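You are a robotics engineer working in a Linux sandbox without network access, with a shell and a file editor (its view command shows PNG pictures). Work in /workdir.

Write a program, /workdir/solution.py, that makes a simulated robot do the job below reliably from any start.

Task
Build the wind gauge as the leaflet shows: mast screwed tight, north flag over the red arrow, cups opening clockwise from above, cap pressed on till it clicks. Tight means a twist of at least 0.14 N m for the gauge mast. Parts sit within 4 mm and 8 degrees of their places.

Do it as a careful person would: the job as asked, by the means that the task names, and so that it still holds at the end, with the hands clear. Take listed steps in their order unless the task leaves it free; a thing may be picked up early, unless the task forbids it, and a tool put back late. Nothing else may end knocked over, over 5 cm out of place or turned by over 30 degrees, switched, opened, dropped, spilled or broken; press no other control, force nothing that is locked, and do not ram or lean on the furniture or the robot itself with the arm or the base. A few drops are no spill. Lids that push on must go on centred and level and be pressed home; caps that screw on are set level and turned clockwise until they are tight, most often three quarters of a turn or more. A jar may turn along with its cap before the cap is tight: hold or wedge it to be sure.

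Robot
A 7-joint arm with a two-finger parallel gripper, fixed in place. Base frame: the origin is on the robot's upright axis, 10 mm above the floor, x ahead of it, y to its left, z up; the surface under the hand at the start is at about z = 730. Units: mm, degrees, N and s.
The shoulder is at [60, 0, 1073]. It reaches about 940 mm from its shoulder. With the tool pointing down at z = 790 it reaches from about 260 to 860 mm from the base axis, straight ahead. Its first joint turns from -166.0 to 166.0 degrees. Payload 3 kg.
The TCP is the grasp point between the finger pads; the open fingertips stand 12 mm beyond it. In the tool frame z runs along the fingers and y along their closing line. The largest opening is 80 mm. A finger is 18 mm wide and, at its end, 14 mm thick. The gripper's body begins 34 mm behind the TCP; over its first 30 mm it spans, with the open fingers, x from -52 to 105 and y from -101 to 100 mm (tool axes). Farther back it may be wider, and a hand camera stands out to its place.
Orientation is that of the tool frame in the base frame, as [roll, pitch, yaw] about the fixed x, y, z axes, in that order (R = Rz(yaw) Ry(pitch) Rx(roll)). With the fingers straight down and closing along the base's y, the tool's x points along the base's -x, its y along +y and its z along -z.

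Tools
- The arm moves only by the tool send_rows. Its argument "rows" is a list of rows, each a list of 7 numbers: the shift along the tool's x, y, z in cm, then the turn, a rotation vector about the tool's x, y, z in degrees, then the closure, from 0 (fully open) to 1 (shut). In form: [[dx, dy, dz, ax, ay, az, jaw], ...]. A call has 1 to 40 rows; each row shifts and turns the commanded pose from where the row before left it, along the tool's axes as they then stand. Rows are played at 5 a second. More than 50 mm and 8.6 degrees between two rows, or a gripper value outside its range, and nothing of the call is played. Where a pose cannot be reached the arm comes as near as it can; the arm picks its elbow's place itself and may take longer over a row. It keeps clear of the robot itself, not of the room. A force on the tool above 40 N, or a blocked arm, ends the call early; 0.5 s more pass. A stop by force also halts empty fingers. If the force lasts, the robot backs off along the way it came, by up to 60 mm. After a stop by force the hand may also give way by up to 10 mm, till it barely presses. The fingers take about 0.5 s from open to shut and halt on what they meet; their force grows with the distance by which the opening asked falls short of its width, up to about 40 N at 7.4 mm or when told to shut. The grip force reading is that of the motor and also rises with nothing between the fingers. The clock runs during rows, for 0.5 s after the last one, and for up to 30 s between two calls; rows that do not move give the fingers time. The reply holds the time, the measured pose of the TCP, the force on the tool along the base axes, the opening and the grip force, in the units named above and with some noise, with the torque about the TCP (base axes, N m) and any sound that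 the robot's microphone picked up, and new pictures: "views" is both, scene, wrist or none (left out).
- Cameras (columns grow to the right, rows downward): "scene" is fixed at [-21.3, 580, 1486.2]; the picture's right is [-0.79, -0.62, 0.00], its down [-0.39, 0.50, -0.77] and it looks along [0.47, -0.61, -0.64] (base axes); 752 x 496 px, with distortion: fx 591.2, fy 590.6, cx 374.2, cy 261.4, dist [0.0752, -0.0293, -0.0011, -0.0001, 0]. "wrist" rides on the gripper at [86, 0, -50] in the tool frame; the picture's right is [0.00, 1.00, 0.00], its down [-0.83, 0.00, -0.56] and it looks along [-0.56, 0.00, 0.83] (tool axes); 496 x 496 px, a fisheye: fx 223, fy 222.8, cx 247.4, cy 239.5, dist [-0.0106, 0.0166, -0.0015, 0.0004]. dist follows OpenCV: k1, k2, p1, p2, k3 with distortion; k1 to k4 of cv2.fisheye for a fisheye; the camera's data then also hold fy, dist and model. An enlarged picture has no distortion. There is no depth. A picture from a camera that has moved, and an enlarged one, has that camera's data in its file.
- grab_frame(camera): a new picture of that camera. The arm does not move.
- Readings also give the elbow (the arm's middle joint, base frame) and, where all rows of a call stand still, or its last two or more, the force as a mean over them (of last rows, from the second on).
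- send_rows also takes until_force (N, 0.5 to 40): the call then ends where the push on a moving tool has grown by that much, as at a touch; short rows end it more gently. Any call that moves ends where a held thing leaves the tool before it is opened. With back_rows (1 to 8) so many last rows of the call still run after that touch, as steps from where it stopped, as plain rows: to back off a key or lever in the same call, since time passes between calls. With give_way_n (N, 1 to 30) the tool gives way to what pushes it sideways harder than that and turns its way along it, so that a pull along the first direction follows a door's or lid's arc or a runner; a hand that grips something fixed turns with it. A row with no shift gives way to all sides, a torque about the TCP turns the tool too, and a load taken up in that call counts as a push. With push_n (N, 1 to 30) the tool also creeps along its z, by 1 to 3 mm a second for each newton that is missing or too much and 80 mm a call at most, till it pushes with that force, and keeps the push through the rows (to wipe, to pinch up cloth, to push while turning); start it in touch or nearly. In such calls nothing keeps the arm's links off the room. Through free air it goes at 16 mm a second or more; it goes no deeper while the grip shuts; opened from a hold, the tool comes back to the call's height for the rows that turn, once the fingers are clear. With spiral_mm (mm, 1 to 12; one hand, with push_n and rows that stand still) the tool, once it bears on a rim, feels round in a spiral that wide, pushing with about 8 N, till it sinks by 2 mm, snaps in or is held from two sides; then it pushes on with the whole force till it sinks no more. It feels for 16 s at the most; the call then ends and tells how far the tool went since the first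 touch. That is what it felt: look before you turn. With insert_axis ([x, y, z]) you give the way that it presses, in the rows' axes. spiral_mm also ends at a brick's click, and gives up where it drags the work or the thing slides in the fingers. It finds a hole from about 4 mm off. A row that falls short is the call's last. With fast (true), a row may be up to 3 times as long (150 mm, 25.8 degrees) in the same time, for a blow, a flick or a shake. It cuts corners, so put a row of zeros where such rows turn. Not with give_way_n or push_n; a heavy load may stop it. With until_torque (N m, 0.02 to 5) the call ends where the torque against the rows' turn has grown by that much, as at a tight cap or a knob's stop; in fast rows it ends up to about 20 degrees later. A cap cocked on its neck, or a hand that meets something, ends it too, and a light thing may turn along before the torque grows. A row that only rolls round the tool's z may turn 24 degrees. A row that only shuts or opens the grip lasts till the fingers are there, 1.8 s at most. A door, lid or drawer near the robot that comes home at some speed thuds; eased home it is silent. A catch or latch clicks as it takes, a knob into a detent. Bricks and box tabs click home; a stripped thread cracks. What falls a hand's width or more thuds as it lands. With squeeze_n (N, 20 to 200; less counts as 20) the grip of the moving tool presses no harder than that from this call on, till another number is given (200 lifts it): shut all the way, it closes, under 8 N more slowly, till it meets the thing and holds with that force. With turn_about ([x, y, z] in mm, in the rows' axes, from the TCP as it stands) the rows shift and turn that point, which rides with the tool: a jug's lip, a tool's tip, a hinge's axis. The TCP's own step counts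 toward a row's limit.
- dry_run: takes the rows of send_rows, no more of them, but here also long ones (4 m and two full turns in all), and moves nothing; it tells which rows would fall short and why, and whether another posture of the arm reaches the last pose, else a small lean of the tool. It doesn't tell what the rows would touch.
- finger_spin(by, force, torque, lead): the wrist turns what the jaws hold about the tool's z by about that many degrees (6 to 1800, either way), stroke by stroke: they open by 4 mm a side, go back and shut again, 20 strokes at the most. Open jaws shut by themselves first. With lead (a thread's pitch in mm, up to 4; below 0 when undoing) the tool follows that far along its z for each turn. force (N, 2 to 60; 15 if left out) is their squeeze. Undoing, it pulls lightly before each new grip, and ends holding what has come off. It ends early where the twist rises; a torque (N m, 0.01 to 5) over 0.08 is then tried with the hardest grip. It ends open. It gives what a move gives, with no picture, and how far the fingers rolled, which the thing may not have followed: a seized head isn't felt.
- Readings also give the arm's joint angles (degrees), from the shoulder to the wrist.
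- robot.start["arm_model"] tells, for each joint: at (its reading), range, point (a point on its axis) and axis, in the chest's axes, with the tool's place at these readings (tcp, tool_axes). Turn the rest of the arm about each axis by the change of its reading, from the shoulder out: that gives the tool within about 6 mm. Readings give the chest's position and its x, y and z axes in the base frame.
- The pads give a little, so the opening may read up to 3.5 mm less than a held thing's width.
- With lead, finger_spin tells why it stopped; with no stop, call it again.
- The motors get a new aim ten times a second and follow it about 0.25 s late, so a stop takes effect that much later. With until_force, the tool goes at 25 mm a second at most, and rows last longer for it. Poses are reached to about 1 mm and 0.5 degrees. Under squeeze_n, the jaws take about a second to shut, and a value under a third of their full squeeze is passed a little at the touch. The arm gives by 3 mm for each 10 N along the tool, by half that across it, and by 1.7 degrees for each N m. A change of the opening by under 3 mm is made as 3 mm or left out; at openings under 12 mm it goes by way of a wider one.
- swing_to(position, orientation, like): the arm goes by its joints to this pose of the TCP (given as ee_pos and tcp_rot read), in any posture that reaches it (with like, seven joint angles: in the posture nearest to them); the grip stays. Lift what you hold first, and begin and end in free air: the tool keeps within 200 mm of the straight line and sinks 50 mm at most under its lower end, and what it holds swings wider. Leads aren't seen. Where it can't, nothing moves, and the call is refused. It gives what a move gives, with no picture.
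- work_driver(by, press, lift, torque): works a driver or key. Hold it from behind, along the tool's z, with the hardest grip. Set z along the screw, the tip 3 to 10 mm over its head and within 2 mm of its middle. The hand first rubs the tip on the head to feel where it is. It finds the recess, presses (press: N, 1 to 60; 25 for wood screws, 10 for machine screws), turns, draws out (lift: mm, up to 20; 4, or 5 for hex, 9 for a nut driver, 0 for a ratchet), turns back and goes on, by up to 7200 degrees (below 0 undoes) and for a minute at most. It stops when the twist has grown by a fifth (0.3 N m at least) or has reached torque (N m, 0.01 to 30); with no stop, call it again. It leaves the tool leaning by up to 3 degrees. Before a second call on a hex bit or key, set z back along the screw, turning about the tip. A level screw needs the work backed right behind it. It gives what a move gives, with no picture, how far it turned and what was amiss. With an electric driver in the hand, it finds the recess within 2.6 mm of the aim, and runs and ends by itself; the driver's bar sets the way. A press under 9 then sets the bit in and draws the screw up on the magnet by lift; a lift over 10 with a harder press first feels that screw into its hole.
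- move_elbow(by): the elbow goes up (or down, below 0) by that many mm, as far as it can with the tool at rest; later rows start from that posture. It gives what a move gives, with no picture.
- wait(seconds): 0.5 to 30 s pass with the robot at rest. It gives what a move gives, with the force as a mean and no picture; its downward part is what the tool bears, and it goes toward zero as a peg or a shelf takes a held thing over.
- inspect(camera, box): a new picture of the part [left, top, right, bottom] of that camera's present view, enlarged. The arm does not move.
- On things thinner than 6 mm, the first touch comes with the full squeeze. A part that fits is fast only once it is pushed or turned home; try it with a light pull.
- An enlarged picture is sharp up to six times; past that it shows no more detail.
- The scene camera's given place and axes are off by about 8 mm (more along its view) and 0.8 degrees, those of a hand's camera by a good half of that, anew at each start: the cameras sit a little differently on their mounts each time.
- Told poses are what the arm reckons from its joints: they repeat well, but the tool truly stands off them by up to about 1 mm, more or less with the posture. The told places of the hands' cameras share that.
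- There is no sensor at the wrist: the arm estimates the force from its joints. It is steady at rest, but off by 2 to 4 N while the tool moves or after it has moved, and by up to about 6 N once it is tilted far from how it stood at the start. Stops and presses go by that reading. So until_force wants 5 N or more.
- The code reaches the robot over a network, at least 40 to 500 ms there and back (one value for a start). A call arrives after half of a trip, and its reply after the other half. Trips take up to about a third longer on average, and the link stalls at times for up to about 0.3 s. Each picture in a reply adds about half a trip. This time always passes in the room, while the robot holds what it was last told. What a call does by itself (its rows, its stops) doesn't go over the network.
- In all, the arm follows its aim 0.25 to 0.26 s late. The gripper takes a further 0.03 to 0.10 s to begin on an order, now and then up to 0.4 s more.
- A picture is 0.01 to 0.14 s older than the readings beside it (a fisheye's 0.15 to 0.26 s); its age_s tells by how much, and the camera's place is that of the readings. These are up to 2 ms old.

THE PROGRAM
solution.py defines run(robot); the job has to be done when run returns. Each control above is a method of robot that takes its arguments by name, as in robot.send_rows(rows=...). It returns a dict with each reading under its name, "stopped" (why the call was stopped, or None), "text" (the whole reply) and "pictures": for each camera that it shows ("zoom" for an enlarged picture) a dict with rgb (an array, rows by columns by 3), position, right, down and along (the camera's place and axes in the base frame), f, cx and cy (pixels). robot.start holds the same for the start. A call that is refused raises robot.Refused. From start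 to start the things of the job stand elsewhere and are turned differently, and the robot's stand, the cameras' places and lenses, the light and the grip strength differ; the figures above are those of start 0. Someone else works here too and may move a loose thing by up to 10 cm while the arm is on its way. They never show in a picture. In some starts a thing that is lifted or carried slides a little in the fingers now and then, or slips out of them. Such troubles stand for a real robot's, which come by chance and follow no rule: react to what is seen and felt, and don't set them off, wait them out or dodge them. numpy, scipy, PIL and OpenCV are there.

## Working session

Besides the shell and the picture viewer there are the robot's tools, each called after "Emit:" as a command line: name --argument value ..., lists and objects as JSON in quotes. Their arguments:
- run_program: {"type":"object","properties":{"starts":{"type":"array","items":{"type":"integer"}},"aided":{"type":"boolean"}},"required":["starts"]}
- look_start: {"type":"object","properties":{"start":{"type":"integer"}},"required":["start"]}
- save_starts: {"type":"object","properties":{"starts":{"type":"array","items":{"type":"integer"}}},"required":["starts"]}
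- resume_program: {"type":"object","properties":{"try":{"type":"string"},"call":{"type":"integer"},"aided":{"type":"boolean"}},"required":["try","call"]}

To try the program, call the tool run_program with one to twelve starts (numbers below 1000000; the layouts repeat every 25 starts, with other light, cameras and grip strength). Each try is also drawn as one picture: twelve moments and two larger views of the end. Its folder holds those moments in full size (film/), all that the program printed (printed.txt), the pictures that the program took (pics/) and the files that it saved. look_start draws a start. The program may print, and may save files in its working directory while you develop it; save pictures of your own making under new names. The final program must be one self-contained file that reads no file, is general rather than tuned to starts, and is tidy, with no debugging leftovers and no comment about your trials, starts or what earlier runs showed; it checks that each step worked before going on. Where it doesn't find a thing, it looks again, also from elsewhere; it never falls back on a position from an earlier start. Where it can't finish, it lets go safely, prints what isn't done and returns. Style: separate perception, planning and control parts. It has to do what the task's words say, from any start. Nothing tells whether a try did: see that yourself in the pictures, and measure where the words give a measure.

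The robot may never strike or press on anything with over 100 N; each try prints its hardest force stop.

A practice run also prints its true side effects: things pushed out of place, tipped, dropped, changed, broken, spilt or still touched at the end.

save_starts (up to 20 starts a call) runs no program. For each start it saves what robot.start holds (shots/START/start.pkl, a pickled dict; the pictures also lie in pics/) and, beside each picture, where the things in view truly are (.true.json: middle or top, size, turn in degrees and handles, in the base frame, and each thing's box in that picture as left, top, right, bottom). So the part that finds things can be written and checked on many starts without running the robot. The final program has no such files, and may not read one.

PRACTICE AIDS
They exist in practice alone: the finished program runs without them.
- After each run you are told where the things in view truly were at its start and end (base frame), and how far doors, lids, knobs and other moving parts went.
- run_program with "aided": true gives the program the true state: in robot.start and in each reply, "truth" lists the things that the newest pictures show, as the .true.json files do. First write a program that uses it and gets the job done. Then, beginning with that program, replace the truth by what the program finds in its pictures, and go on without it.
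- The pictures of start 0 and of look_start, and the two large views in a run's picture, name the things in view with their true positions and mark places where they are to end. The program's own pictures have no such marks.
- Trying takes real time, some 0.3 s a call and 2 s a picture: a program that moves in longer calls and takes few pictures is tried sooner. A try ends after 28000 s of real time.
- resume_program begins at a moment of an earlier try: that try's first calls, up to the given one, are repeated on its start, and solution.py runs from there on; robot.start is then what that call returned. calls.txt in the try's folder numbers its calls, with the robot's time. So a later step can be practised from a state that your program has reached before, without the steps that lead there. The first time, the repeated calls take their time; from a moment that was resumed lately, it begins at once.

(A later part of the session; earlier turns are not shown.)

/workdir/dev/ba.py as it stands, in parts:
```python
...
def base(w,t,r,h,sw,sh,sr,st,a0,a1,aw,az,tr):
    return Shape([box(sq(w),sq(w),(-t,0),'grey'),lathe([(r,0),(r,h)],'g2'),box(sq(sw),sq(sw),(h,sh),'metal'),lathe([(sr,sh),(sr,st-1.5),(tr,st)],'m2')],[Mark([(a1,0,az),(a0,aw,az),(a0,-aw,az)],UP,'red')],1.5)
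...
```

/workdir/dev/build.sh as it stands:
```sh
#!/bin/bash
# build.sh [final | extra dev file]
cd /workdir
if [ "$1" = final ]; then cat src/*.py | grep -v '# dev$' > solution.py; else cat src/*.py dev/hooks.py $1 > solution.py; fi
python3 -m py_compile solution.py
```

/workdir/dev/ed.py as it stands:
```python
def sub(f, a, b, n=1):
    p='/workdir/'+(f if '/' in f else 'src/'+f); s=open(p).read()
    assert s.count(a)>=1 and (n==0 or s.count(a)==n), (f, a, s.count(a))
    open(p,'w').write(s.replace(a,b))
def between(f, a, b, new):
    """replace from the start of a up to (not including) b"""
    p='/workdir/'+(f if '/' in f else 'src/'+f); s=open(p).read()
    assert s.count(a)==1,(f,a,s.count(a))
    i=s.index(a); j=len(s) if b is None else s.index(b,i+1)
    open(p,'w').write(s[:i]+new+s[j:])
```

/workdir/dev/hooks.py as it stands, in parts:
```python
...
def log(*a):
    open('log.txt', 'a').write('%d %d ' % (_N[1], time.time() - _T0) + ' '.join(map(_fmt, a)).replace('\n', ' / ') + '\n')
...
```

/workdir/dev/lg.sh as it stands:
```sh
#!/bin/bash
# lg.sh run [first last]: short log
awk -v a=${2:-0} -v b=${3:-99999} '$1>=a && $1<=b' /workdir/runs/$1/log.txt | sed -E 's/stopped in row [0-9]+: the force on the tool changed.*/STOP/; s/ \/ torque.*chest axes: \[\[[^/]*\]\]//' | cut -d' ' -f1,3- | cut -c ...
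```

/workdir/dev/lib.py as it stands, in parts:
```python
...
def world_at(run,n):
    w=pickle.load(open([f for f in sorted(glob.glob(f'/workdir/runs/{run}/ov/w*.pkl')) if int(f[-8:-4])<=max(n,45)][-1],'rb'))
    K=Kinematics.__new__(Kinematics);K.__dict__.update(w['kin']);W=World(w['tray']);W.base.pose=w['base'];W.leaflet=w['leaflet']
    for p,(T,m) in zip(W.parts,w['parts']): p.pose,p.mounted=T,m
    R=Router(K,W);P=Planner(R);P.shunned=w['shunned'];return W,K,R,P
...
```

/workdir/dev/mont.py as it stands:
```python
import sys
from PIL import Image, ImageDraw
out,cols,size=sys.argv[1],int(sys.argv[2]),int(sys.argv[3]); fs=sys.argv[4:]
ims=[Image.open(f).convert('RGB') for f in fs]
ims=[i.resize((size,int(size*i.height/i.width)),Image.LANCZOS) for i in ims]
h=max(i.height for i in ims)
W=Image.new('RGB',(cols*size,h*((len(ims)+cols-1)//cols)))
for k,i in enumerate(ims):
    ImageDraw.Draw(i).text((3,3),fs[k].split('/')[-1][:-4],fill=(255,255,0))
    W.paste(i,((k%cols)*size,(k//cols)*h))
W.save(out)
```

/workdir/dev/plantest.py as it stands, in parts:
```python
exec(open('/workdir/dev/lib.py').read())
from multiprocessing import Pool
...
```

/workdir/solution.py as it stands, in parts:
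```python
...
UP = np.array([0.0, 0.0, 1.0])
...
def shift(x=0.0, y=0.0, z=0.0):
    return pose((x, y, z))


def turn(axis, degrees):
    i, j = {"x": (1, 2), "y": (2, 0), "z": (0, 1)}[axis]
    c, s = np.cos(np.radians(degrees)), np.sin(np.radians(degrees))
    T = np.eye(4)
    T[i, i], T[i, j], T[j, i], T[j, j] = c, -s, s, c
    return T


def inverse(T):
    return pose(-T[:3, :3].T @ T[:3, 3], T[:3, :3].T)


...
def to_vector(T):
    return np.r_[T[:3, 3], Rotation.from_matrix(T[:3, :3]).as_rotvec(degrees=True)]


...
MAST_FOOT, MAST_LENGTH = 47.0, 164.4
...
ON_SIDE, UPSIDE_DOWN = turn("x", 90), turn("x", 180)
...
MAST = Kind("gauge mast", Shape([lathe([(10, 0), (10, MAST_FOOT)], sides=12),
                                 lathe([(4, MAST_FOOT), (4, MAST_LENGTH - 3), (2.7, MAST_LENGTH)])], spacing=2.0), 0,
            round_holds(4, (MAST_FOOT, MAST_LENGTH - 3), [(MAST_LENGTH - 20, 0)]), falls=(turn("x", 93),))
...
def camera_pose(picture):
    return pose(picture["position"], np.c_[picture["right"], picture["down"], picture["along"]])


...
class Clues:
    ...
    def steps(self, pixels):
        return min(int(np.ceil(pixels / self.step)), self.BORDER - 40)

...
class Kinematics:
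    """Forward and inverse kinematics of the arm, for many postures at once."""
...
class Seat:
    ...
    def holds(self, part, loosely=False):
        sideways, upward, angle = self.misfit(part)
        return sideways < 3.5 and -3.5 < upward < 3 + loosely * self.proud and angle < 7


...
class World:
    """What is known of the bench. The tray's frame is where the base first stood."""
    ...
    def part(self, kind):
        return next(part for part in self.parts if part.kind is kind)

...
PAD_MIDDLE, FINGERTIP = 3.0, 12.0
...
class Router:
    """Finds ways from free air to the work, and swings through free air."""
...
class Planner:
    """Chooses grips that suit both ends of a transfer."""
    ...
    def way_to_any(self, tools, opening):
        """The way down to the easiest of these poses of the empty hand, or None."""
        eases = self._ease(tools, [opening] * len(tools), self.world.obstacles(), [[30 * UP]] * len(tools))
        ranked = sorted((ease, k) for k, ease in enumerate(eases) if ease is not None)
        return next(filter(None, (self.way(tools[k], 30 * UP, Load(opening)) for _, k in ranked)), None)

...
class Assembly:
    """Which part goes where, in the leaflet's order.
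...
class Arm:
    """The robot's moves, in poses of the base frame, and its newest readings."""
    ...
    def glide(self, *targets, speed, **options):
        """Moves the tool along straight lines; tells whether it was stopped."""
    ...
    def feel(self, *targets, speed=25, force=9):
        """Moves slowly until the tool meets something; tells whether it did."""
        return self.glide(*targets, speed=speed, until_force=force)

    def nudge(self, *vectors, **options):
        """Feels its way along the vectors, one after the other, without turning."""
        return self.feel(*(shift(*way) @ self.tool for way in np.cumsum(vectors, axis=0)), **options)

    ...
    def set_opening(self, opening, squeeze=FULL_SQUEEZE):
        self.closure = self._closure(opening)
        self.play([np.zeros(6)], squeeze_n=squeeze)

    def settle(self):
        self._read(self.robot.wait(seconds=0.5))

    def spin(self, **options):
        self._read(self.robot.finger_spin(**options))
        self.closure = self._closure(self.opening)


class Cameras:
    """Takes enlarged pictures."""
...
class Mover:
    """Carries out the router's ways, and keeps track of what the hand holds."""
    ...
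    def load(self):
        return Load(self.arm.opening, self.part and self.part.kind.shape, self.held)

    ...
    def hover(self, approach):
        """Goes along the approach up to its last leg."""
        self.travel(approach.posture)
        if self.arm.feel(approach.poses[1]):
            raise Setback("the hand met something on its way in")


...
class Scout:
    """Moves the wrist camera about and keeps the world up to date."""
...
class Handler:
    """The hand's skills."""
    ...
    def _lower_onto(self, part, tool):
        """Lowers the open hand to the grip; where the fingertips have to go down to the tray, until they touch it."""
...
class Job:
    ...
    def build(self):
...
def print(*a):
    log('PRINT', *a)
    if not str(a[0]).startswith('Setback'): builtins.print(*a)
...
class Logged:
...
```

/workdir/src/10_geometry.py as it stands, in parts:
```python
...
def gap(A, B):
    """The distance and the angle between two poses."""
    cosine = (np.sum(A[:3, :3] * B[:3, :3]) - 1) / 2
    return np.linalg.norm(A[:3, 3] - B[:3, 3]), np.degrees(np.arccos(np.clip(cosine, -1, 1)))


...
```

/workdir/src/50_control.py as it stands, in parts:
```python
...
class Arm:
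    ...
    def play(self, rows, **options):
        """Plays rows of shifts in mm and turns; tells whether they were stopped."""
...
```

View /workdir/pics/a.png

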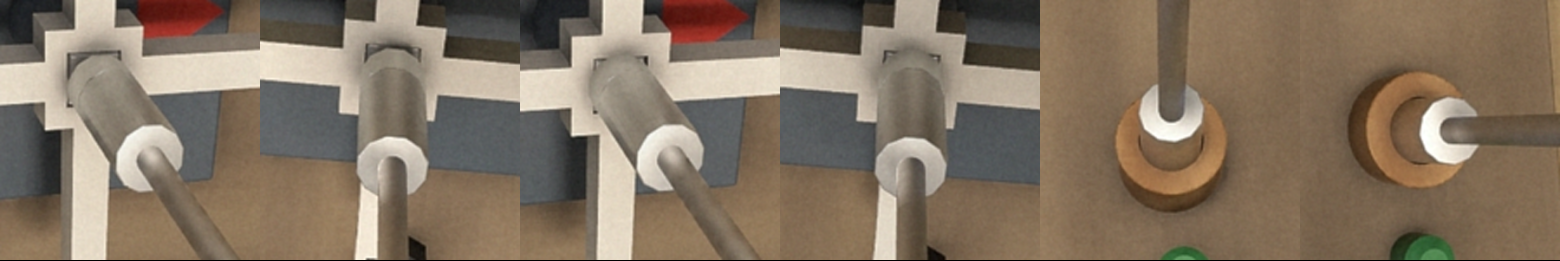

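```bash
cd /workdir && cat > dev/resume.py <<'E'


def job_from(robot, run, call):
    """A job with the world as the given run had it last before this call."""
    import glob
    d = '/workdir/runs/' + run
    s = int(run.split('start')[1])
    w = _W
    job = Job.__new__(Job)
    arm = Arm(robot)
    cameras = Cameras.__new__(Cameras); cameras.robot, cameras.arm = robot, arm
    cameras.lenses = {c: robot.grab_frame(camera=c)['pictures'][c] for c in ('scene', 'wrist')}
    cameras.told_mount = inverse(arm.tool) @ camera_pose(cameras.lenses['wrist']); cameras.error = w['error']
    K = Kinematics.__new__(Kinematics); K.__dict__.update(w['kin'])
    job.world = W = World(w['tray']); W.base.pose = w['base']; W.leaflet = w['leaflet']
    router = Router(K, W)
    job.mover, job.planner = Mover(arm, router), Planner(router)
    job.assembly = Assembly(job.planner)
    job.scout = Scout(job.mover, cameras)
    job.handler = Handler(job.mover, job.scout, job.planner)
    for p, (T, m) in zip(W.parts, w['parts']): p.pose, p.mounted = T, m
    for p in W.parts:
        if p.pose is not None: p.seat = next((x for x in job.assembly.steps[p] + job.assembly.racks + list(job.assembly.compass.values()) if x.carrier.mounted and x.holds(p, True)), None)
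    return job
E
cat > dev/mkres.py <<'E'
# mkres.py RUN CALL EXTRA.py : builds solution.py with the world of that moment embedded
exec(open('/workdir/dev/lib.py').read())
import base64,subprocess
run,call=sys.argv[1],int(sys.argv[2])
w=pickle.load(open([f for f in sorted(glob.glob(f'/workdir/runs/{run}/ov/w*.pkl')) if int(f[-8:-4])<=call][-1],'rb'))
v=pickle.load(open(f'/workdir/runs/{run}/ov/003.pkl','rb'))['views'][0];w['error']=inverse(v['told'])@v['camera']
def plain(x):
    if isinstance(x,np.ndarray): return 'np.array(%r)'%x.tolist()
    if isinstance(x,dict): return '{'+','.join('%r:%s'%(k,plain(v)) for k,v in x.items())+'}'
    if isinstance(x,(list,tuple)): return '['+','.join(map(plain,x))+']'
    return repr(x.item() if hasattr(x,'item') else x)
open('/tmp/extra.py','w').write('\n_W=%s\n_RUN=%r,%d\n'%(plain(w),run,call)+open('/workdir/dev/resume.py').read()+open(sys.argv[3]).read())
subprocess.run(['/workdir/dev/build.sh','/tmp/extra.py'])
E
cat > dev/x_foot.py <<'E'


def run(robot):
    robot = Logged(robot)
    job = job_from(robot, *_RUN); arm = job.mover.arm; W = job.world
    mast = W.part(MAST); mast.seat = job.assembly.steps[mast][0]; mast.pose = mast.seat.pose
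    def yaw():
        r = robot.grab_frame(camera='scene')
        return [(t['name'][-5:], t['yaw']) for t in r['truth'] if t['name'] in ('gauge mast', 'compass cross')]
    arm.spin(by=280, force=60, lead=1.25, torque=0.05); print(yaw(), arm.text.split('fingers rolled')[1])
    for tq in (0.04, 0.06, 0.08, 0.1, 0.12, 0.14, 0.16, 0.18):
        arm.spin(by=120, force=60, lead=1.25, torque=tq); print(tq, yaw(), arm.text.split('fingers rolled')[1].replace('\n', ' ')[:50])
    arm.nudge(35 * UP)
    T = mast.pose @ shift(z=MAST_FOOT - 12)
    way = job.planner.way_to_any([T @ turn('z', y) @ UPSIDE_DOWN @ turn('y', l) @ shift(z=-PAD_MIDDLE) for y in range(0, 360, 15) for l in (-60, -50, -40, 40, 50, 60)], 30)
    arm.set_opening(30); job.mover.hover(way); job.handler._lower_onto(mast, way.poses[-1])
    print(to_vector(inverse(W.tray) @ arm.tool), arm.joints)
    for squeeze in (20, 20, 200):
        arm.set_opening(0, squeeze); arm.settle()
        def tq(): return [l for l in arm.text.split('\n') if l.startswith(('torque', 'force', 'opening', 'heard', 'stopped', 'gripper_f'))]
        print('shut', squeeze, tq())
        for k in range(4):
            arm.glide(T @ turn('z', -6) @ inverse(T) @ arm.tool, speed=10)
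            print(k, tq(), yaw())
        arm.settle(); print('rest', tq())
        arm.set_opening(30); print('open', tq())
        arm.feel(way.poses[-1])
E
python3 dev/mkres.py 019_start19 296 dev/x_foot.py
```

```text
(no output)
```

Emit:
resume_program --try "019_start19" --call 296 --aided true

```text
start 19: the program ran to its end; ended at 820 s after 67 calls; force stops 0; side effects: none; picture: runs/020_start19/film.png
truly, at the start (base frame, mm): compass cross middle [150.0, 717.0, 758.0], turned 4.0 degrees; north flag middle [540.0, 222.0, 756.0], turned 159.0 degrees; east flag middle [581.0, 453.0, 756.0], turned 22.0 degrees; south flag middle [800.0, 256.0, 768.0], turned -169.0 degrees; west flag middle [610.0, 109.0, 756.0], turned -115.0 degrees; brass bearing middle [132.0, 456.0, 756.0], turned -127.0 degrees; vane boom middle [31.0, 575.0, 760.0], turned -68.0 degrees; spacer sleeve middle [286.0, 434.0, 780.0], turned 10.0 degrees; three-armed rotor middle [293.0, 623.0, 760.0], turned -41.0 degrees; vane tail middle [483.0, 219.0, 782.0], turned -41.0 degrees; vane pointer middle [568.0, 146.0, 779.0], turned -41.0 degrees; wind cup middle [554.0, 361.0, 762.0], turned -151.0 degrees; wind cup middle [719.0, 177.0, 762.0], turned -35.0 degrees; wind cup middle [651.0, 357.0, 762.0], turned -78.0 degrees; gauge mast middle [379.0, 302.0, 833.0], turned -41.0 degrees; mast cap middle [347.0, 330.0, 761.0], turned 47.0 degrees
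truly, at the end (base frame, mm): compass cross middle [402.0, 480.0, 808.0], turned -41.0 degrees; north flag middle [134.0, 540.0, 756.0], turned 91.0 degrees; east flag middle [102.0, 594.0, 756.0], turned 2.0 degrees; south flag middle [800.0, 256.0, 768.0], turned -169.0 degrees; west flag middle [610.0, 109.0, 756.0], turned -115.0 degrees; brass bearing middle [132.0, 456.0, 756.0], turned -127.0 degrees; vane boom middle [31.0, 575.0, 760.0], turned -68.0 degrees; spacer sleeve middle [287.0, 434.0, 780.0], turned 10.0 degrees; three-armed rotor middle [293.0, 623.0, 760.0], turned -41.0 degrees; vane pointer middle [568.0, 146.0, 779.0], turned -41.0 degrees; wind cup middle [719.0, 177.0, 762.0], turned -35.0 degrees; wind cup middle [651.0, 357.0, 762.0], turned -78.0 degrees; gauge mast middle [402.0, 480.0, 897.0], turned -154.0 degrees; mast cap middle [347.0, 330.0, 761.0], turned 47.0 degrees; wind gauge base middle [402.0, 480.0, 788.0], turned -41.0 degrees; wind gauge board middle [372.0, 446.0, 757.0], turned -41.0 degrees
 ['force: [0.5, 1.9, 0.3]', 'torque: [-0.23, -0.26, 0.47]', 'opening: 19.5', 'gripper_force: 18.3'] [('cross', -41.0), (' mast', -148.0)]
1 ['force: [0.4, 4.0, -0.4]', 'torque: [-0.09, 0.03, 0.48]', 'opening: 19.5', 'gripper_force: 18.8'] [('cross', -41.0), (' mast', -148.0)]
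2 ['force: [0.5, 2.7, -0.1]', 'torque: [-0.1, -0.09, 0.5]', 'opening: 19.5', 'gripper_force: 18.6'] [('cross', -41.0), (' mast', -148.0)]
3 ['force: [1.1, 1.8, -0.9]', 'torque: [0.07, -0.05, 0.59]', 'opening: 19.4', 'gripper_force: 18.1'] [('cross', -41.0), (' mast', -148.0)]
rest ['force: [0.5, 2.9, -1.0]', 'torque: [0.2, -0.03, 0.37]', 'opening: 19.4', 'gripper_force: 18.3']
open ['force: [1.5, 0.1, -0.6]', 'torque: [-0.02, 0.03, 0.46]', 'opening: 30.4', 'gripper_force: 0.1']
shut 20 ['force: [1.3, -1.2, -0.5]', 'torque: [-0.06, -0.2, 0.26]', 'opening: 19.4', 'gripper_force: 19.9']
0 ['force: [2.5, 0.2, -1.5]', 'torque: [0.05, 0.11, 0.45]', 'opening: 19.4', 'gripper_force: 20.1'] [('cross', -41.0), (' mast', -148.0)]
1 ['force: [1.2, 0.2, -1.8]', 'torque: [0.01, 0.19, 0.42]', 'opening: 19.5', 'gripper_force: 20.4'] [('cross', -41.0), (' mast', -148.0)]
2 ['force: [1.5, -0.6, -0.2]', 'torque: [0.0, 0.12, 0.45]', 'opening: 19.5', 'gripper_force: 20.0'] [('cross', -41.0), (' mast', -149.0)]
3 ['force: [0.3, -0.9, -2.3]', 'torque: [0.06, 0.04, 0.42]', 'opening: 19.4', 'gripper_force: 20.3'] [('cross', -41.0), (' mast', -149.0)]
rest ['force: [1.0, -0.6, -2.3]', 'torque: [0.1, 0.14, 0.35]', 'opening: 19.4', 'gripper_force: 20.5']
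open ['force: [0.6, -1.8, -2.3]', 'torque: [0.06, 0.06, 0.18]', 'opening: 30.4', 'gripper_force: 0.1']
shut 200 ['force: [0.9, 0.1, 1.1]', 'torque: [-0.22, -0.31, 0.43]', 'opening: 19.2', 'gripper_force: 39.6']
0 ['force: [1.6, -0.6, 0.6]', 'torque: [-0.05, -0.26, 0.51]', 'opening: 19.2', 'gripper_force: 40.3'] [('cross', -41.0), (' mast', -152.0)]
1 ['force: [1.9, 0.7, -0.8]', 'torque: [0.15, 0.02, 0.56]', 'opening: 18.9', 'gripper_force: 39.4'] [('cross', -41.0), (' mast', -154.0)]
2 ['force: [1.8, 0.9, -0.2]', 'torque: [0.06, -0.05, 0.65]', 'opening: 19.0', 'gripper_force: 40.2'] [('cross', -41.0), (' mast', -154.0)]
3 ['force: [1.8, -0.2, 0.0]', 'torque: [-0.04, -0.06, 0.48]', 'opening: 19.2', 'gripper_force: 39.9'] [('cross', -41.0), (' mast', -154.0)]
rest ['force: [1.4, -0.5, 0.0]', 'torque: [-0.02, -0.29, 0.21]', 'opening: 19.2', 'gripper_force: 40.6']
open ['force: [1.6, -1.6, 0.1]', 'torque: [0.05, -0.01, 0.15]', 'opening: 30.2', 'gripper_force: 0.1']
```

```bash
cd /workdir && head -16 runs/020_start19/printed.txt | cut -c1-200
```

```text
[('cross', -41.0), (' mast', -167.0)] : 21.0
strokes: 2
stopped: the twist at the wrist rose to the torque asked for
0.04 [('cross', -41.0), (' mast', -175.0)] : 9.0 strokes: 2 stopped: the twist at the wrist r
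0.06 [('cross', -41.0), (' mast', 65.0)] : 120.0 strokes: 2
0.08 [('cross', -41.0), (' mast', -55.0)] : 120.0 strokes: 2
0.1 [('cross', -41.0), (' mast', -144.0)] : 82.0 strokes: 3 stopped: the twist at the wrist 
0.12 [('cross', -41.0), (' mast', -145.0)] : 1.0 strokes: 2 stopped: the twist at the wrist r
0.14 [('cross', -41.0), (' mast', -146.0)] : 1.0 strokes: 2 stopped: the twist at the wrist r
0.16 [('cross', -41.0), (' mast', -147.0)] : 1.0 strokes: 2 stopped: the twist at the wrist r
0.18 [('cross', -41.0), (' mast', -148.0)] : 2.0 strokes: 2 stopped: the twist at the wrist r
[  3.2    2.69  99.91 129.05  53.25 -74.7 ] [  35.4   54.9   10.    73.8   27.4  100.6 -146.3]
shut 20 ['force: [0.6, 0.3, 0.2]', 'torque: [-0.22, -0.19, 0.64]', 'opening: 19.5', 'gripper_force: 17.9']
0 ['force: [0.5, 1.9, 0.3]', 'torque: [-0.23, -0.26, 0.47]', 'opening: 19.5', 'gripper_force: 18.3'] [('cross', -41.0), (' mast', -148.0)]
1 ['force: [0.4, 4.0, -0.4]', 'torque: [-0.09, 0.03, 0.48]', 'opening: 19.5', 'gripper_force: 18.8'] [('cross', -41.0), (' mast', -148.0)]
2 ['force: [0.5, 2.7, -0.1]', 'torque: [-0.1, -0.09, 0.5]', 'opening: 19.5', 'gripper_force: 18.6'] [('cross', -41.0), (' mast', -148.0)]
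```

```bash
cd /workdir
python3 - <<'E'
exec(open('dev/ed.py').read())
between('dev/x_foot.py',"    arm.spin(by=280","    arm.nudge(35","""    for tq in (0.09, 0.1, 0.11):
        arm.spin(by=500 if tq < .095 else 60, force=60, lead=1.25, torque=tq); log(tq, yaw(), arm.text.split('fingers rolled')[1].replace('\\n', ' ')[:50])
""")
between('dev/x_foot.py',"    print(to_vector(inverse(W.tray)",None,"""    def twist(angle, **k):
        a = arm.tool; d = to_vector(inverse(a) @ T @ turn('z', -2) @ inverse(T) @ a)
        arm.play([d] * int(angle / 2), **k)
        return '%.1f' % gap(a, arm.tool)[1], (arm.stopped or '')[:70]
    for tq in (0.04, 0.07, 0.1, 0.15):
        log('free', tq, *twist(30, until_torque=tq)); arm.feel(way.poses[-1])
    for tq in (0.1, 0.12, 0.14, 0.16, 0.18, 0.2, 0.22, 0.25, 0.3):
        arm.set_opening(0); arm.settle()
        log('held', tq, *twist(30, until_torque=tq)); arm.set_opening(30); log(yaw())
        arm.feel(way.poses[-1])
""")
E
python3 dev/mkres.py 019_start5 197 dev/x_foot.py
for s in 10 15 16; do echo == $s; dev/lg.sh 019_start$s | grep -E "PRINT|SOUND|False" | cut -c1-110 | head -30; done
```

```text
== 10
19 PRINT Setback: the views of the base don't agree.
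37 PRINT Setback: the views of the base don't agree.
400 PRINT Setback: the south flag doesn't find its way in.
701 PRINT Setback: the east flag doesn't find its way in.
1244 PRINT Setback: the wind cup is no longer where it lay.
1430 SOUND ['heard: snap']
1511 FINAL spacer sleeve False [1.4 3.4 0.5] 0.00
1523 FINAL wind cup False [2.6 3.9 3.6] -2.12
1611 PRINT Setback: the spacer sleeve is nowhere to be seen.
1653 PRINT Setback: the spacer sleeve is nowhere to be seen.
1695 PRINT Setback: the spacer sleeve is nowhere to be seen.
1737 PRINT Setback: the spacer sleeve is nowhere to be seen.
1782 PRINT Setback: the hand has no way to take the spacer sleeve.
1800 PRINT Setback: the hand has no way to take the spacer sleeve.
1857 PRINT Setback: the spacer sleeve is nowhere to be seen.
1899 PRINT Setback: the spacer sleeve is nowhere to be seen.
1941 PRINT Setback: the spacer sleeve is nowhere to be seen.
1983 PRINT Setback: the spacer sleeve is nowhere to be seen.
2025 PRINT Setback: the spacer sleeve is nowhere to be seen.
2067 PRINT Setback: the spacer sleeve is nowhere to be seen.
2067 PRINT Not done: spacer sleeve, wind cup.
== 15
737 PRINT Setback: the vane boom is no longer where it lay.
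1248 SOUND ['heard: snap']
1308 FINAL brass bearing False [1.1 1.9 1.2] 0.00
1434 PRINT Setback: the brass bearing is nowhere to be seen.
1478 PRINT Setback: the brass bearing is nowhere to be seen.
1532 PRINT Setback: the jaws missed the brass bearing.
1554 PRINT Setback: the hand has no way to take the brass bearing.
1600 PRINT Setback: the hand has no way to take the brass bearing.
1667 PRINT Setback: the brass bearing is no longer where it lay.
1678 PRINT Setback: the hand has no way to take the brass bearing.
1688 PRINT Setback: the hand has no way to take the brass bearing.
1713 PRINT Setback: the hand has no way to take the brass bearing.
1764 PRINT Setback: the brass bearing is no longer where it lay.
1774 PRINT Setback: the hand has no way to take the brass bearing.
1785 PRINT Setback: the hand has no way to take the brass bearing.
1785 PRINT Not done: brass bearing.
== 16
1128 SOUND ['heard: snap']
1188 FINAL brass bearing False [0.6 0.7 1.8] 0.00
1206 FINAL vane tail False [2.1 4.2 3.3] -0.38
1323 PRINT Setback: the vane tail is nowhere to be seen.
1365 PRINT Setback: the vane tail is nowhere to be seen.
1408 PRINT Setback: the vane tail is nowhere to be seen.
1452 PRINT Setback: the vane tail is nowhere to be seen.
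1495 PRINT Setback: the vane tail is nowhere to be seen.
1537 PRINT Setback: the vane tail is nowhere to be seen.
1579 PRINT Setback: the vane tail is nowhere to be seen.
1623 PRINT Setback: the vane tail is nowhere to be seen.
1667 PRINT Setback: the vane tail is nowhere to be seen.
1710 PRINT Setback: the vane tail is nowhere to be seen.
1752 PRINT Setback: the vane tail is nowhere to be seen.
1795 PRINT Setback: the vane tail is nowhere to be seen.
1795 PRINT Not done: vane tail.
```

Emit:
resume_program --try "019_start5" --call 197 --aided true

```text
start 5: the program ran to its end; ended at 623 s after 78 calls; force stops 0; side effects: none; picture: runs/021_start5/film.png
truly, at the start (base frame, mm): compass cross middle [179.0, 659.0, 749.0], turned 158.0 degrees; north flag middle [778.0, 72.0, 748.0], turned 87.0 degrees; east flag middle [414.0, 286.0, 748.0], turned 119.0 degrees; south flag middle [671.0, 120.0, 748.0], turned -23.0 degrees; west flag middle [767.0, 241.0, 748.0], turned -7.0 degrees; brass bearing middle [242.0, 392.0, 747.0], turned -45.0 degrees; vane boom middle [73.0, 526.0, 751.0], turned -58.0 degrees; spacer sleeve middle [362.0, 340.0, 771.0], turned 154.0 degrees; three-armed rotor middle [385.0, 533.0, 751.0], turned -42.0 degrees; vane tail middle [569.0, 126.0, 774.0], turned -42.0 degrees; vane pointer middle [653.0, 51.0, 771.0], turned -42.0 degrees; wind cup middle [671.0, 366.0, 762.0], turned 58.0 degrees; wind cup middle [707.0, -16.0, 753.0], turned 160.0 degrees; wind cup middle [842.0, 195.0, 756.0], turned 12.0 degrees; gauge mast middle [466.0, 210.0, 825.0], turned -42.0 degrees; mast cap middle [341.0, 302.0, 752.0], turned 22.0 degrees
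truly, at the end (base frame, mm): compass cross middle [491.0, 389.0, 799.0], turned -132.0 degrees; east flag middle [196.0, 478.0, 748.0], turned 0.0 degrees; south flag middle [671.0, 120.0, 748.0], turned -23.0 degrees; west flag middle [767.0, 241.0, 748.0], turned -7.0 degrees; brass bearing middle [242.0, 392.0, 747.0], turned -45.0 degrees; vane boom middle [73.0, 526.0, 751.0], turned -58.0 degrees; spacer sleeve middle [362.0, 340.0, 771.0], turned 154.0 degrees; three-armed rotor middle [385.0, 533.0, 751.0], turned -42.0 degrees; vane tail middle [569.0, 126.0, 774.0], turned -42.0 degrees; vane pointer middle [653.0, 51.0, 771.0], turned -42.0 degrees; wind cup middle [707.0, -16.0, 753.0], turned 160.0 degrees; wind cup middle [842.0, 195.0, 756.0], turned 12.0 degrees; gauge mast middle [491.0, 389.0, 889.0], turned -50.0 degrees; mast cap middle [341.0, 302.0, 752.0], turned 22.0 degrees; wind gauge base middle [491.0, 389.0, 779.0], turned -42.0 degrees; wind gauge board middle [461.0, 355.0, 749.0], turned -42.0 degrees
```

```bash
cd /workdir && cut -d' ' -f3- runs/021_start5/log.txt | cut -c1-130
```

```text
0.09 [('cross', -131.0), (' mast', -46.0)] : 322.0 strokes: 4 stopped: the twist at the wrist
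0.10 [('cross', -131.0), (' mast', -46.0)] : 1.0 strokes: 2 stopped: the twist at the wrist r
0.11 [('cross', -131.0), (' mast', -45.0)] : 13.0 strokes: 2 stopped: the twist at the wrist 
free 0.04 29.9 
free 0.07 3.4 stopped in row 4: the torque grew by the amount asked; the commanded p
free 0.10 5.0 stopped in row 4: the torque grew by the amount asked; the commanded p
free 0.15 1.6 stopped in row 3: the torque grew by the amount asked; the commanded p
held 0.10 0.6 stopped in row 2: the torque grew by the amount asked; the commanded p
[('cross', -131.0), (' mast', -44.0)]
held 0.12 2.0 stopped in row 3: the torque grew by the amount asked; the commanded p
[('cross', -131.0), (' mast', -45.0)]
held 0.14 1.2 stopped in row 3: the torque grew by the amount asked; the commanded p
[('cross', -131.0), (' mast', -45.0)]
held 0.16 0.6 stopped in row 2: the torque grew by the amount asked; the commanded p
[('cross', -131.0), (' mast', -45.0)]
held 0.18 29.5 stopped in row 15: the torque grew by the amount asked; the commanded 
[('cross', -131.0), (' mast', -50.0)]
held 0.20 12.5 stopped in row 8: the torque grew by the amount asked; the commanded p
[('cross', -131.0), (' mast', -50.0)]
held 0.22 10.2 stopped in row 6: the torque grew by the amount asked; the commanded p
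[('cross', -131.0), (' mast', -50.0)]
held 0.25 6.4 stopped in row 5: the torque grew by the amount asked; the commanded p
[('cross', -131.0), (' mast', -50.0)]
held 0.30 29.6 
[('cross', -132.0), (' mast', -50.0)]
```

```bash
cd /workdir && dev/lg.sh 019_start10 0 60 | grep base; dev/lg.sh 019_start10 330 400 | grep -v held | head -24; dev/lg.sh 019_start16 1180 1225; dev/lg.sh 019_start15 1300 1312; python3 dev/mont.py pics/a.png 5 300 runs/019_start10/ov/00[13]_?.jpg
```

```text
19 #1 base [18 14.1 4.2 2.9 -4.6 4.5]
19 PRINT Setback: the views of the base don't agree.
37 #2 base [-1.2 -5.3 2.3 2.2 0.1 0.3]
37 PRINT Setback: the views of the base don't agree.
55 #3 base [6.1 -1.9 10.9 0 0.3 0.4]
332 #44 carrier holder 0.19 [0 -0.1 0 0 0 0]
335 align [-0.1 -0.5 2.8] 0.19 [-0.5 -0.7 1.6]
336 enter [-0.1 0.3 1.4] [-1.2 -1 1.3] STOP
339 #46 carrier holder 0.25 [0 -0.4 0.1 0 0 0]
341 align [-0.5 -0.6 2.7] 0.29 [-0.1 -0.9 1.5]
342 enter [-0.4 -0.5 1.9] [-0.5 -1 0.7] STOP
345 #48 carrier holder 0.25 [0 -0.1 0 0 0 0]
348 align [-1.6 -0.2 3.5] 0.16 [-0.7 -0.4 1.3]
349 enter [-0.1 -0.2 1] [-1.2 -1.3 1.3] STOP
352 #50 carrier holder 0.17 [0 -0.2 0 0 -0 -0]
355 align [-0.2 0.2 3.6] 0.27 [-1.1 0.3 1.3]
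356 enter [-0.1 -0.3 1.7] [-0.7 0.9 1.7] STOP
359 #52 carrier holder 0.18 [0 -0.2 0.1 0 0 0]
361 align [-0.5 -0.6 3] 0.12 [-1.1 -0.6 1.7]
362 enter [0 -0.1 1.6] [-2 0 1.5] STOP
365 #54 carrier holder 0.18 [0 -0.3 0.1 0 0 0]
367 align [-0.1 -0.6 3.2] 0.43 [-0.4 -0.4 1.2]
368 enter [-0.2 -0.7 2.2] [-1 -1.5 1.7] STOP
371 #56 carrier holder 0.26 [0 -0.1 0 0 0 0]
373 align [-0.6 -0.7 3.2] 0.58 [-1.5 -1.4 1.5]
374 enter [1.1 0.8 -4.3] [0.1 -2 2.6] STOP
377 #58 carrier holder 0.20 [0 -0.1 0 0 0 0]
379 align [-1.1 0.1 3.1] 0.63 [-0.7 -1 1]
380 enter [-1 -0.2 2.5] [-0.5 -0.1 0.7] STOP
1182 #186 measure south flag 0.88 [0.2 -0.1 -1.3 -0 1 0.1]
1182 FINAL south flag True [0.3 -0.9 0.3] -0.02
1188 #187 measure brass bearing 0.29 [-0.2 0.1 0.3 1.5 0.3 0]
1188 FINAL brass bearing False [0.6 0.7 1.8] 0.00
1194 #188 measure vane boom 0.75 [-0.6 2 -3 -0.2 1.3 0.5]
1194 FINAL vane boom True [2.1 -2 0.3] 1.85
1200 #189 measure vane pointer 0.86 [0.1 1.6 1.9 0.7 0.8 -0]
1200 FINAL vane pointer True [2.6 2.7 0.6] -0.22
1206 #190 measure vane tail 0.89 [-0.6 -2.6 4.9 0.6 -1.3 -0.5]
1206 FINAL vane tail False [2.1 4.2 3.3] -0.38
1212 #191 measure spacer sleeve 0.94 [-0.7 -0.2 0.9 0.1 -0.1 -0]
1212 FINAL spacer sleeve True [0.4 1.9 0.3] -0.00
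1218 #192 measure three-armed rotor 0.89 [0.3 0.9 0.4 -0.4 -1.2 0.1]
1218 FINAL three-armed rotor True [1.1 1.3 0.8] 0.24
1224 #193 measure wind cup 0.68 [0.3 0.4 0.9 -3 -0.6 2.4]
1224 FINAL wind cup True [0.8 -0 2.9] 0.10
1302 #203 measure south flag 0.84 [-0.5 0.4 2 1.1 0.1 -0.2]
1302 FINAL south flag True [0.5 1.6 0.3] -0.10
1308 #204 measure brass bearing 0.24 [0.4 0.2 1.2 4.9 -0.5 -0]
1308 FINAL brass bearing False [1.1 1.9 1.2] 0.00
```

View /workdir/pics/a.png

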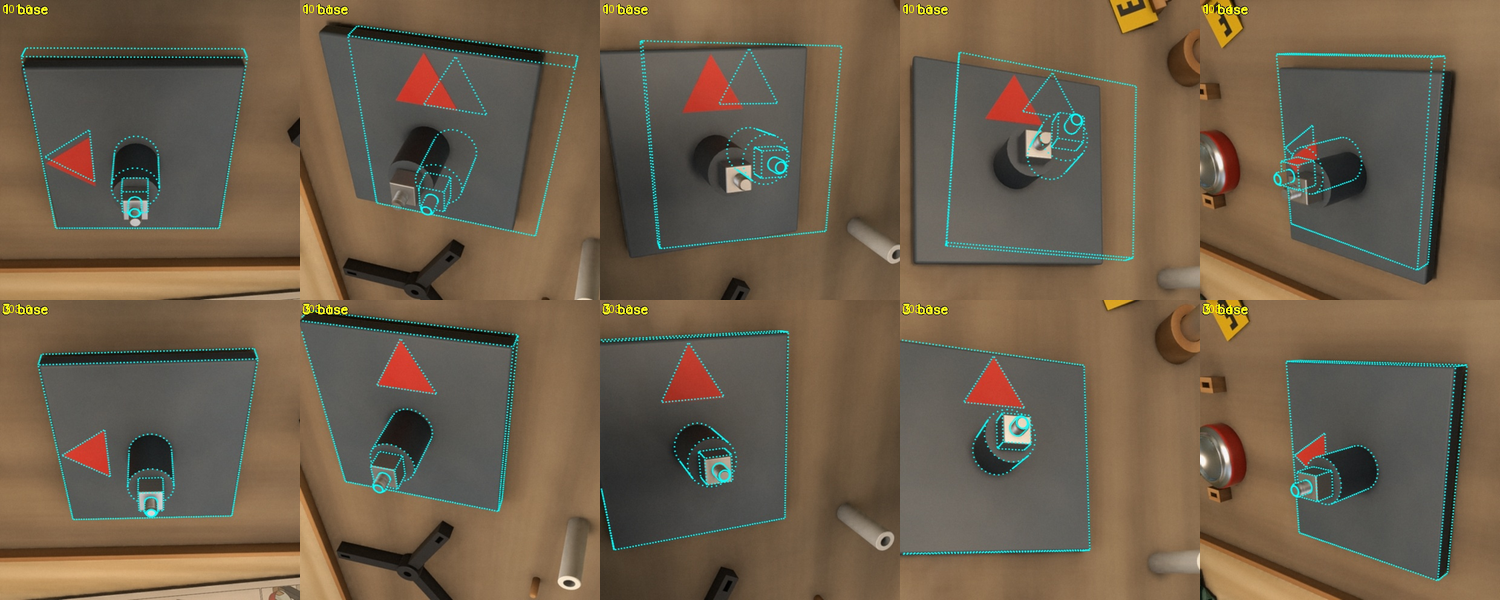

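```bash
cd /workdir && dev/lg.sh 019_start10 300 332;  dev/lg.sh 019_start10 380 420 | grep -E "enter|PLAN|measure"; dev/lg.sh 019_start10 590 701 | grep -vE "align|held" | cut -c1-100; python3 dev/mont.py pics/a.png 5 300 runs/019_start10/ov/040_?.jpg runs/019_start10/ov/04[234]_0.jpg
```

```text
302 #38 measure compass cross 0.73 [0 0.8 -0.8 -0 0 -0.2]
308 #39 measure south flag 0.71 [0.2 0.5 0.4 -0.4 0 0]
308 PLAN south flag -> holder h1 c0.8 -5>-5 tcp[0.3 0 33]
314 #40 measure holder 0.43 [-0.4 3.6 0 15.3 0.1 0.3]
320 #41 hover south flag 0.52 [0.2 -0.5 -0 0 -0 0.1]
323 shut 1.50 1.60 [-0.1 -0.1 0.1 0 0.2 -0.1]
326 #42 held south flag 0.66 [0 0.1 0.2 0.2 0.3 0.1] 1.50
332 #43 held south flag 0.84 [-0.2 0.1 -0.1 0 -1.2 -0] 1.50
332 #44 carrier holder 0.19 [0 -0.1 0 0 0 0]
380 enter [-1 -0.2 2.5] [-0.5 -0.1 0.7] STOP
387 enter [-0.2 -0.6 1.7] [-1.1 0 1.8] STOP
393 enter [2.1 0.1 -3.8] [-0.7 -0.1 2.3] STOP
399 enter [-0.6 -0.9 2.5] [-1.3 -0.1 1.7] STOP
415 PLAN south flag -> holder h1 c0.8 +0>+0 tcp[0 0 33]
592 #93 hover east flag 0.83 [0.2 -0.2 -0.6 0 -0.2 0]
595 shut 31.30 32.00 [-0 0.3 -0.3 -0.3 0.2 -0]
612 #95 examine east flag 0.70
612 PLAN east flag -> compass cross h0 c2.4 -20>+80 tcp[0 9.2 17.4]
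618 #96 measure compass cross 0.86 [-0.1 -0.1 -0.1 -0 0.1 -0]
623 #97 hover east flag 0.68 [-0.2 -0 0.7 0 0.1 -0]
626 shut 31.10 32.00 [-0.3 0.5 0.3 -0.1 0.4 -0.2]
635 #100 carrier compass cross 0.84 [0.6 0.1 0 0 -0 0.2]
639 enter [0.1 0.4 -10.2] [-2.9 -0.6 3.7] STOP
642 #102 carrier compass cross 0.86 [-0.1 0 -0 0 -0 -0]
645 enter [0.5 0.2 -10] [-3.4 -0.7 3.5] STOP
648 #104 carrier compass cross 0.87 [0.1 -0.2 -0 0 0 0]
651 enter [-0.3 0.2 3.1] [-3 -1.4 3.3] STOP
654 #106 carrier compass cross 0.84 [-0.1 0.1 0 0 0 -0]
657 enter [-0.3 -0.2 0.2] [-4 -2.2 1.8] STOP
660 #108 carrier compass cross 0.89 [0.1 0.1 0 0 -0 0]
663 enter [-0.1 0.3 2.9] [-2.6 0.4 3.3] STOP
666 #110 carrier compass cross 0.87 [-0.1 -0.1 -0 0 -0 -0]
669 enter [0 -0 2.6] [-3.7 -0.9 3.4] STOP
672 #112 carrier compass cross 0.91 [0.1 0 0 0 -0 0]
675 enter [-0.2 -0 2.8] [-3.5 -0.3 3.4] STOP
678 #114 carrier compass cross 0.88 [-0.1 -0.1 -0 -0 0 -0.1]
682 enter [-0.2 0.2 2.9] [-3.6 -1.3 3.2] STOP
685 #116 carrier compass cross 0.89 [0.1 0.1 0 0 -0 0.1]
688 enter [0 0.3 2.7] [-2.8 0.1 3.7] STOP
691 #118 carrier compass cross 0.87 [0 0.2 0 0 -0 0]
694 enter [0 -0.3 3.1] [-3.6 -0.2 3.1] STOP
697 #120 carrier compass cross 0.87 [0.2 -0.1 -0 0 0 -0]
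700 enter [-0.1 0.2 3] [-3.6 -1 3.5] STOP
701 PRINT Setback: the east flag doesn't find its way in.
```

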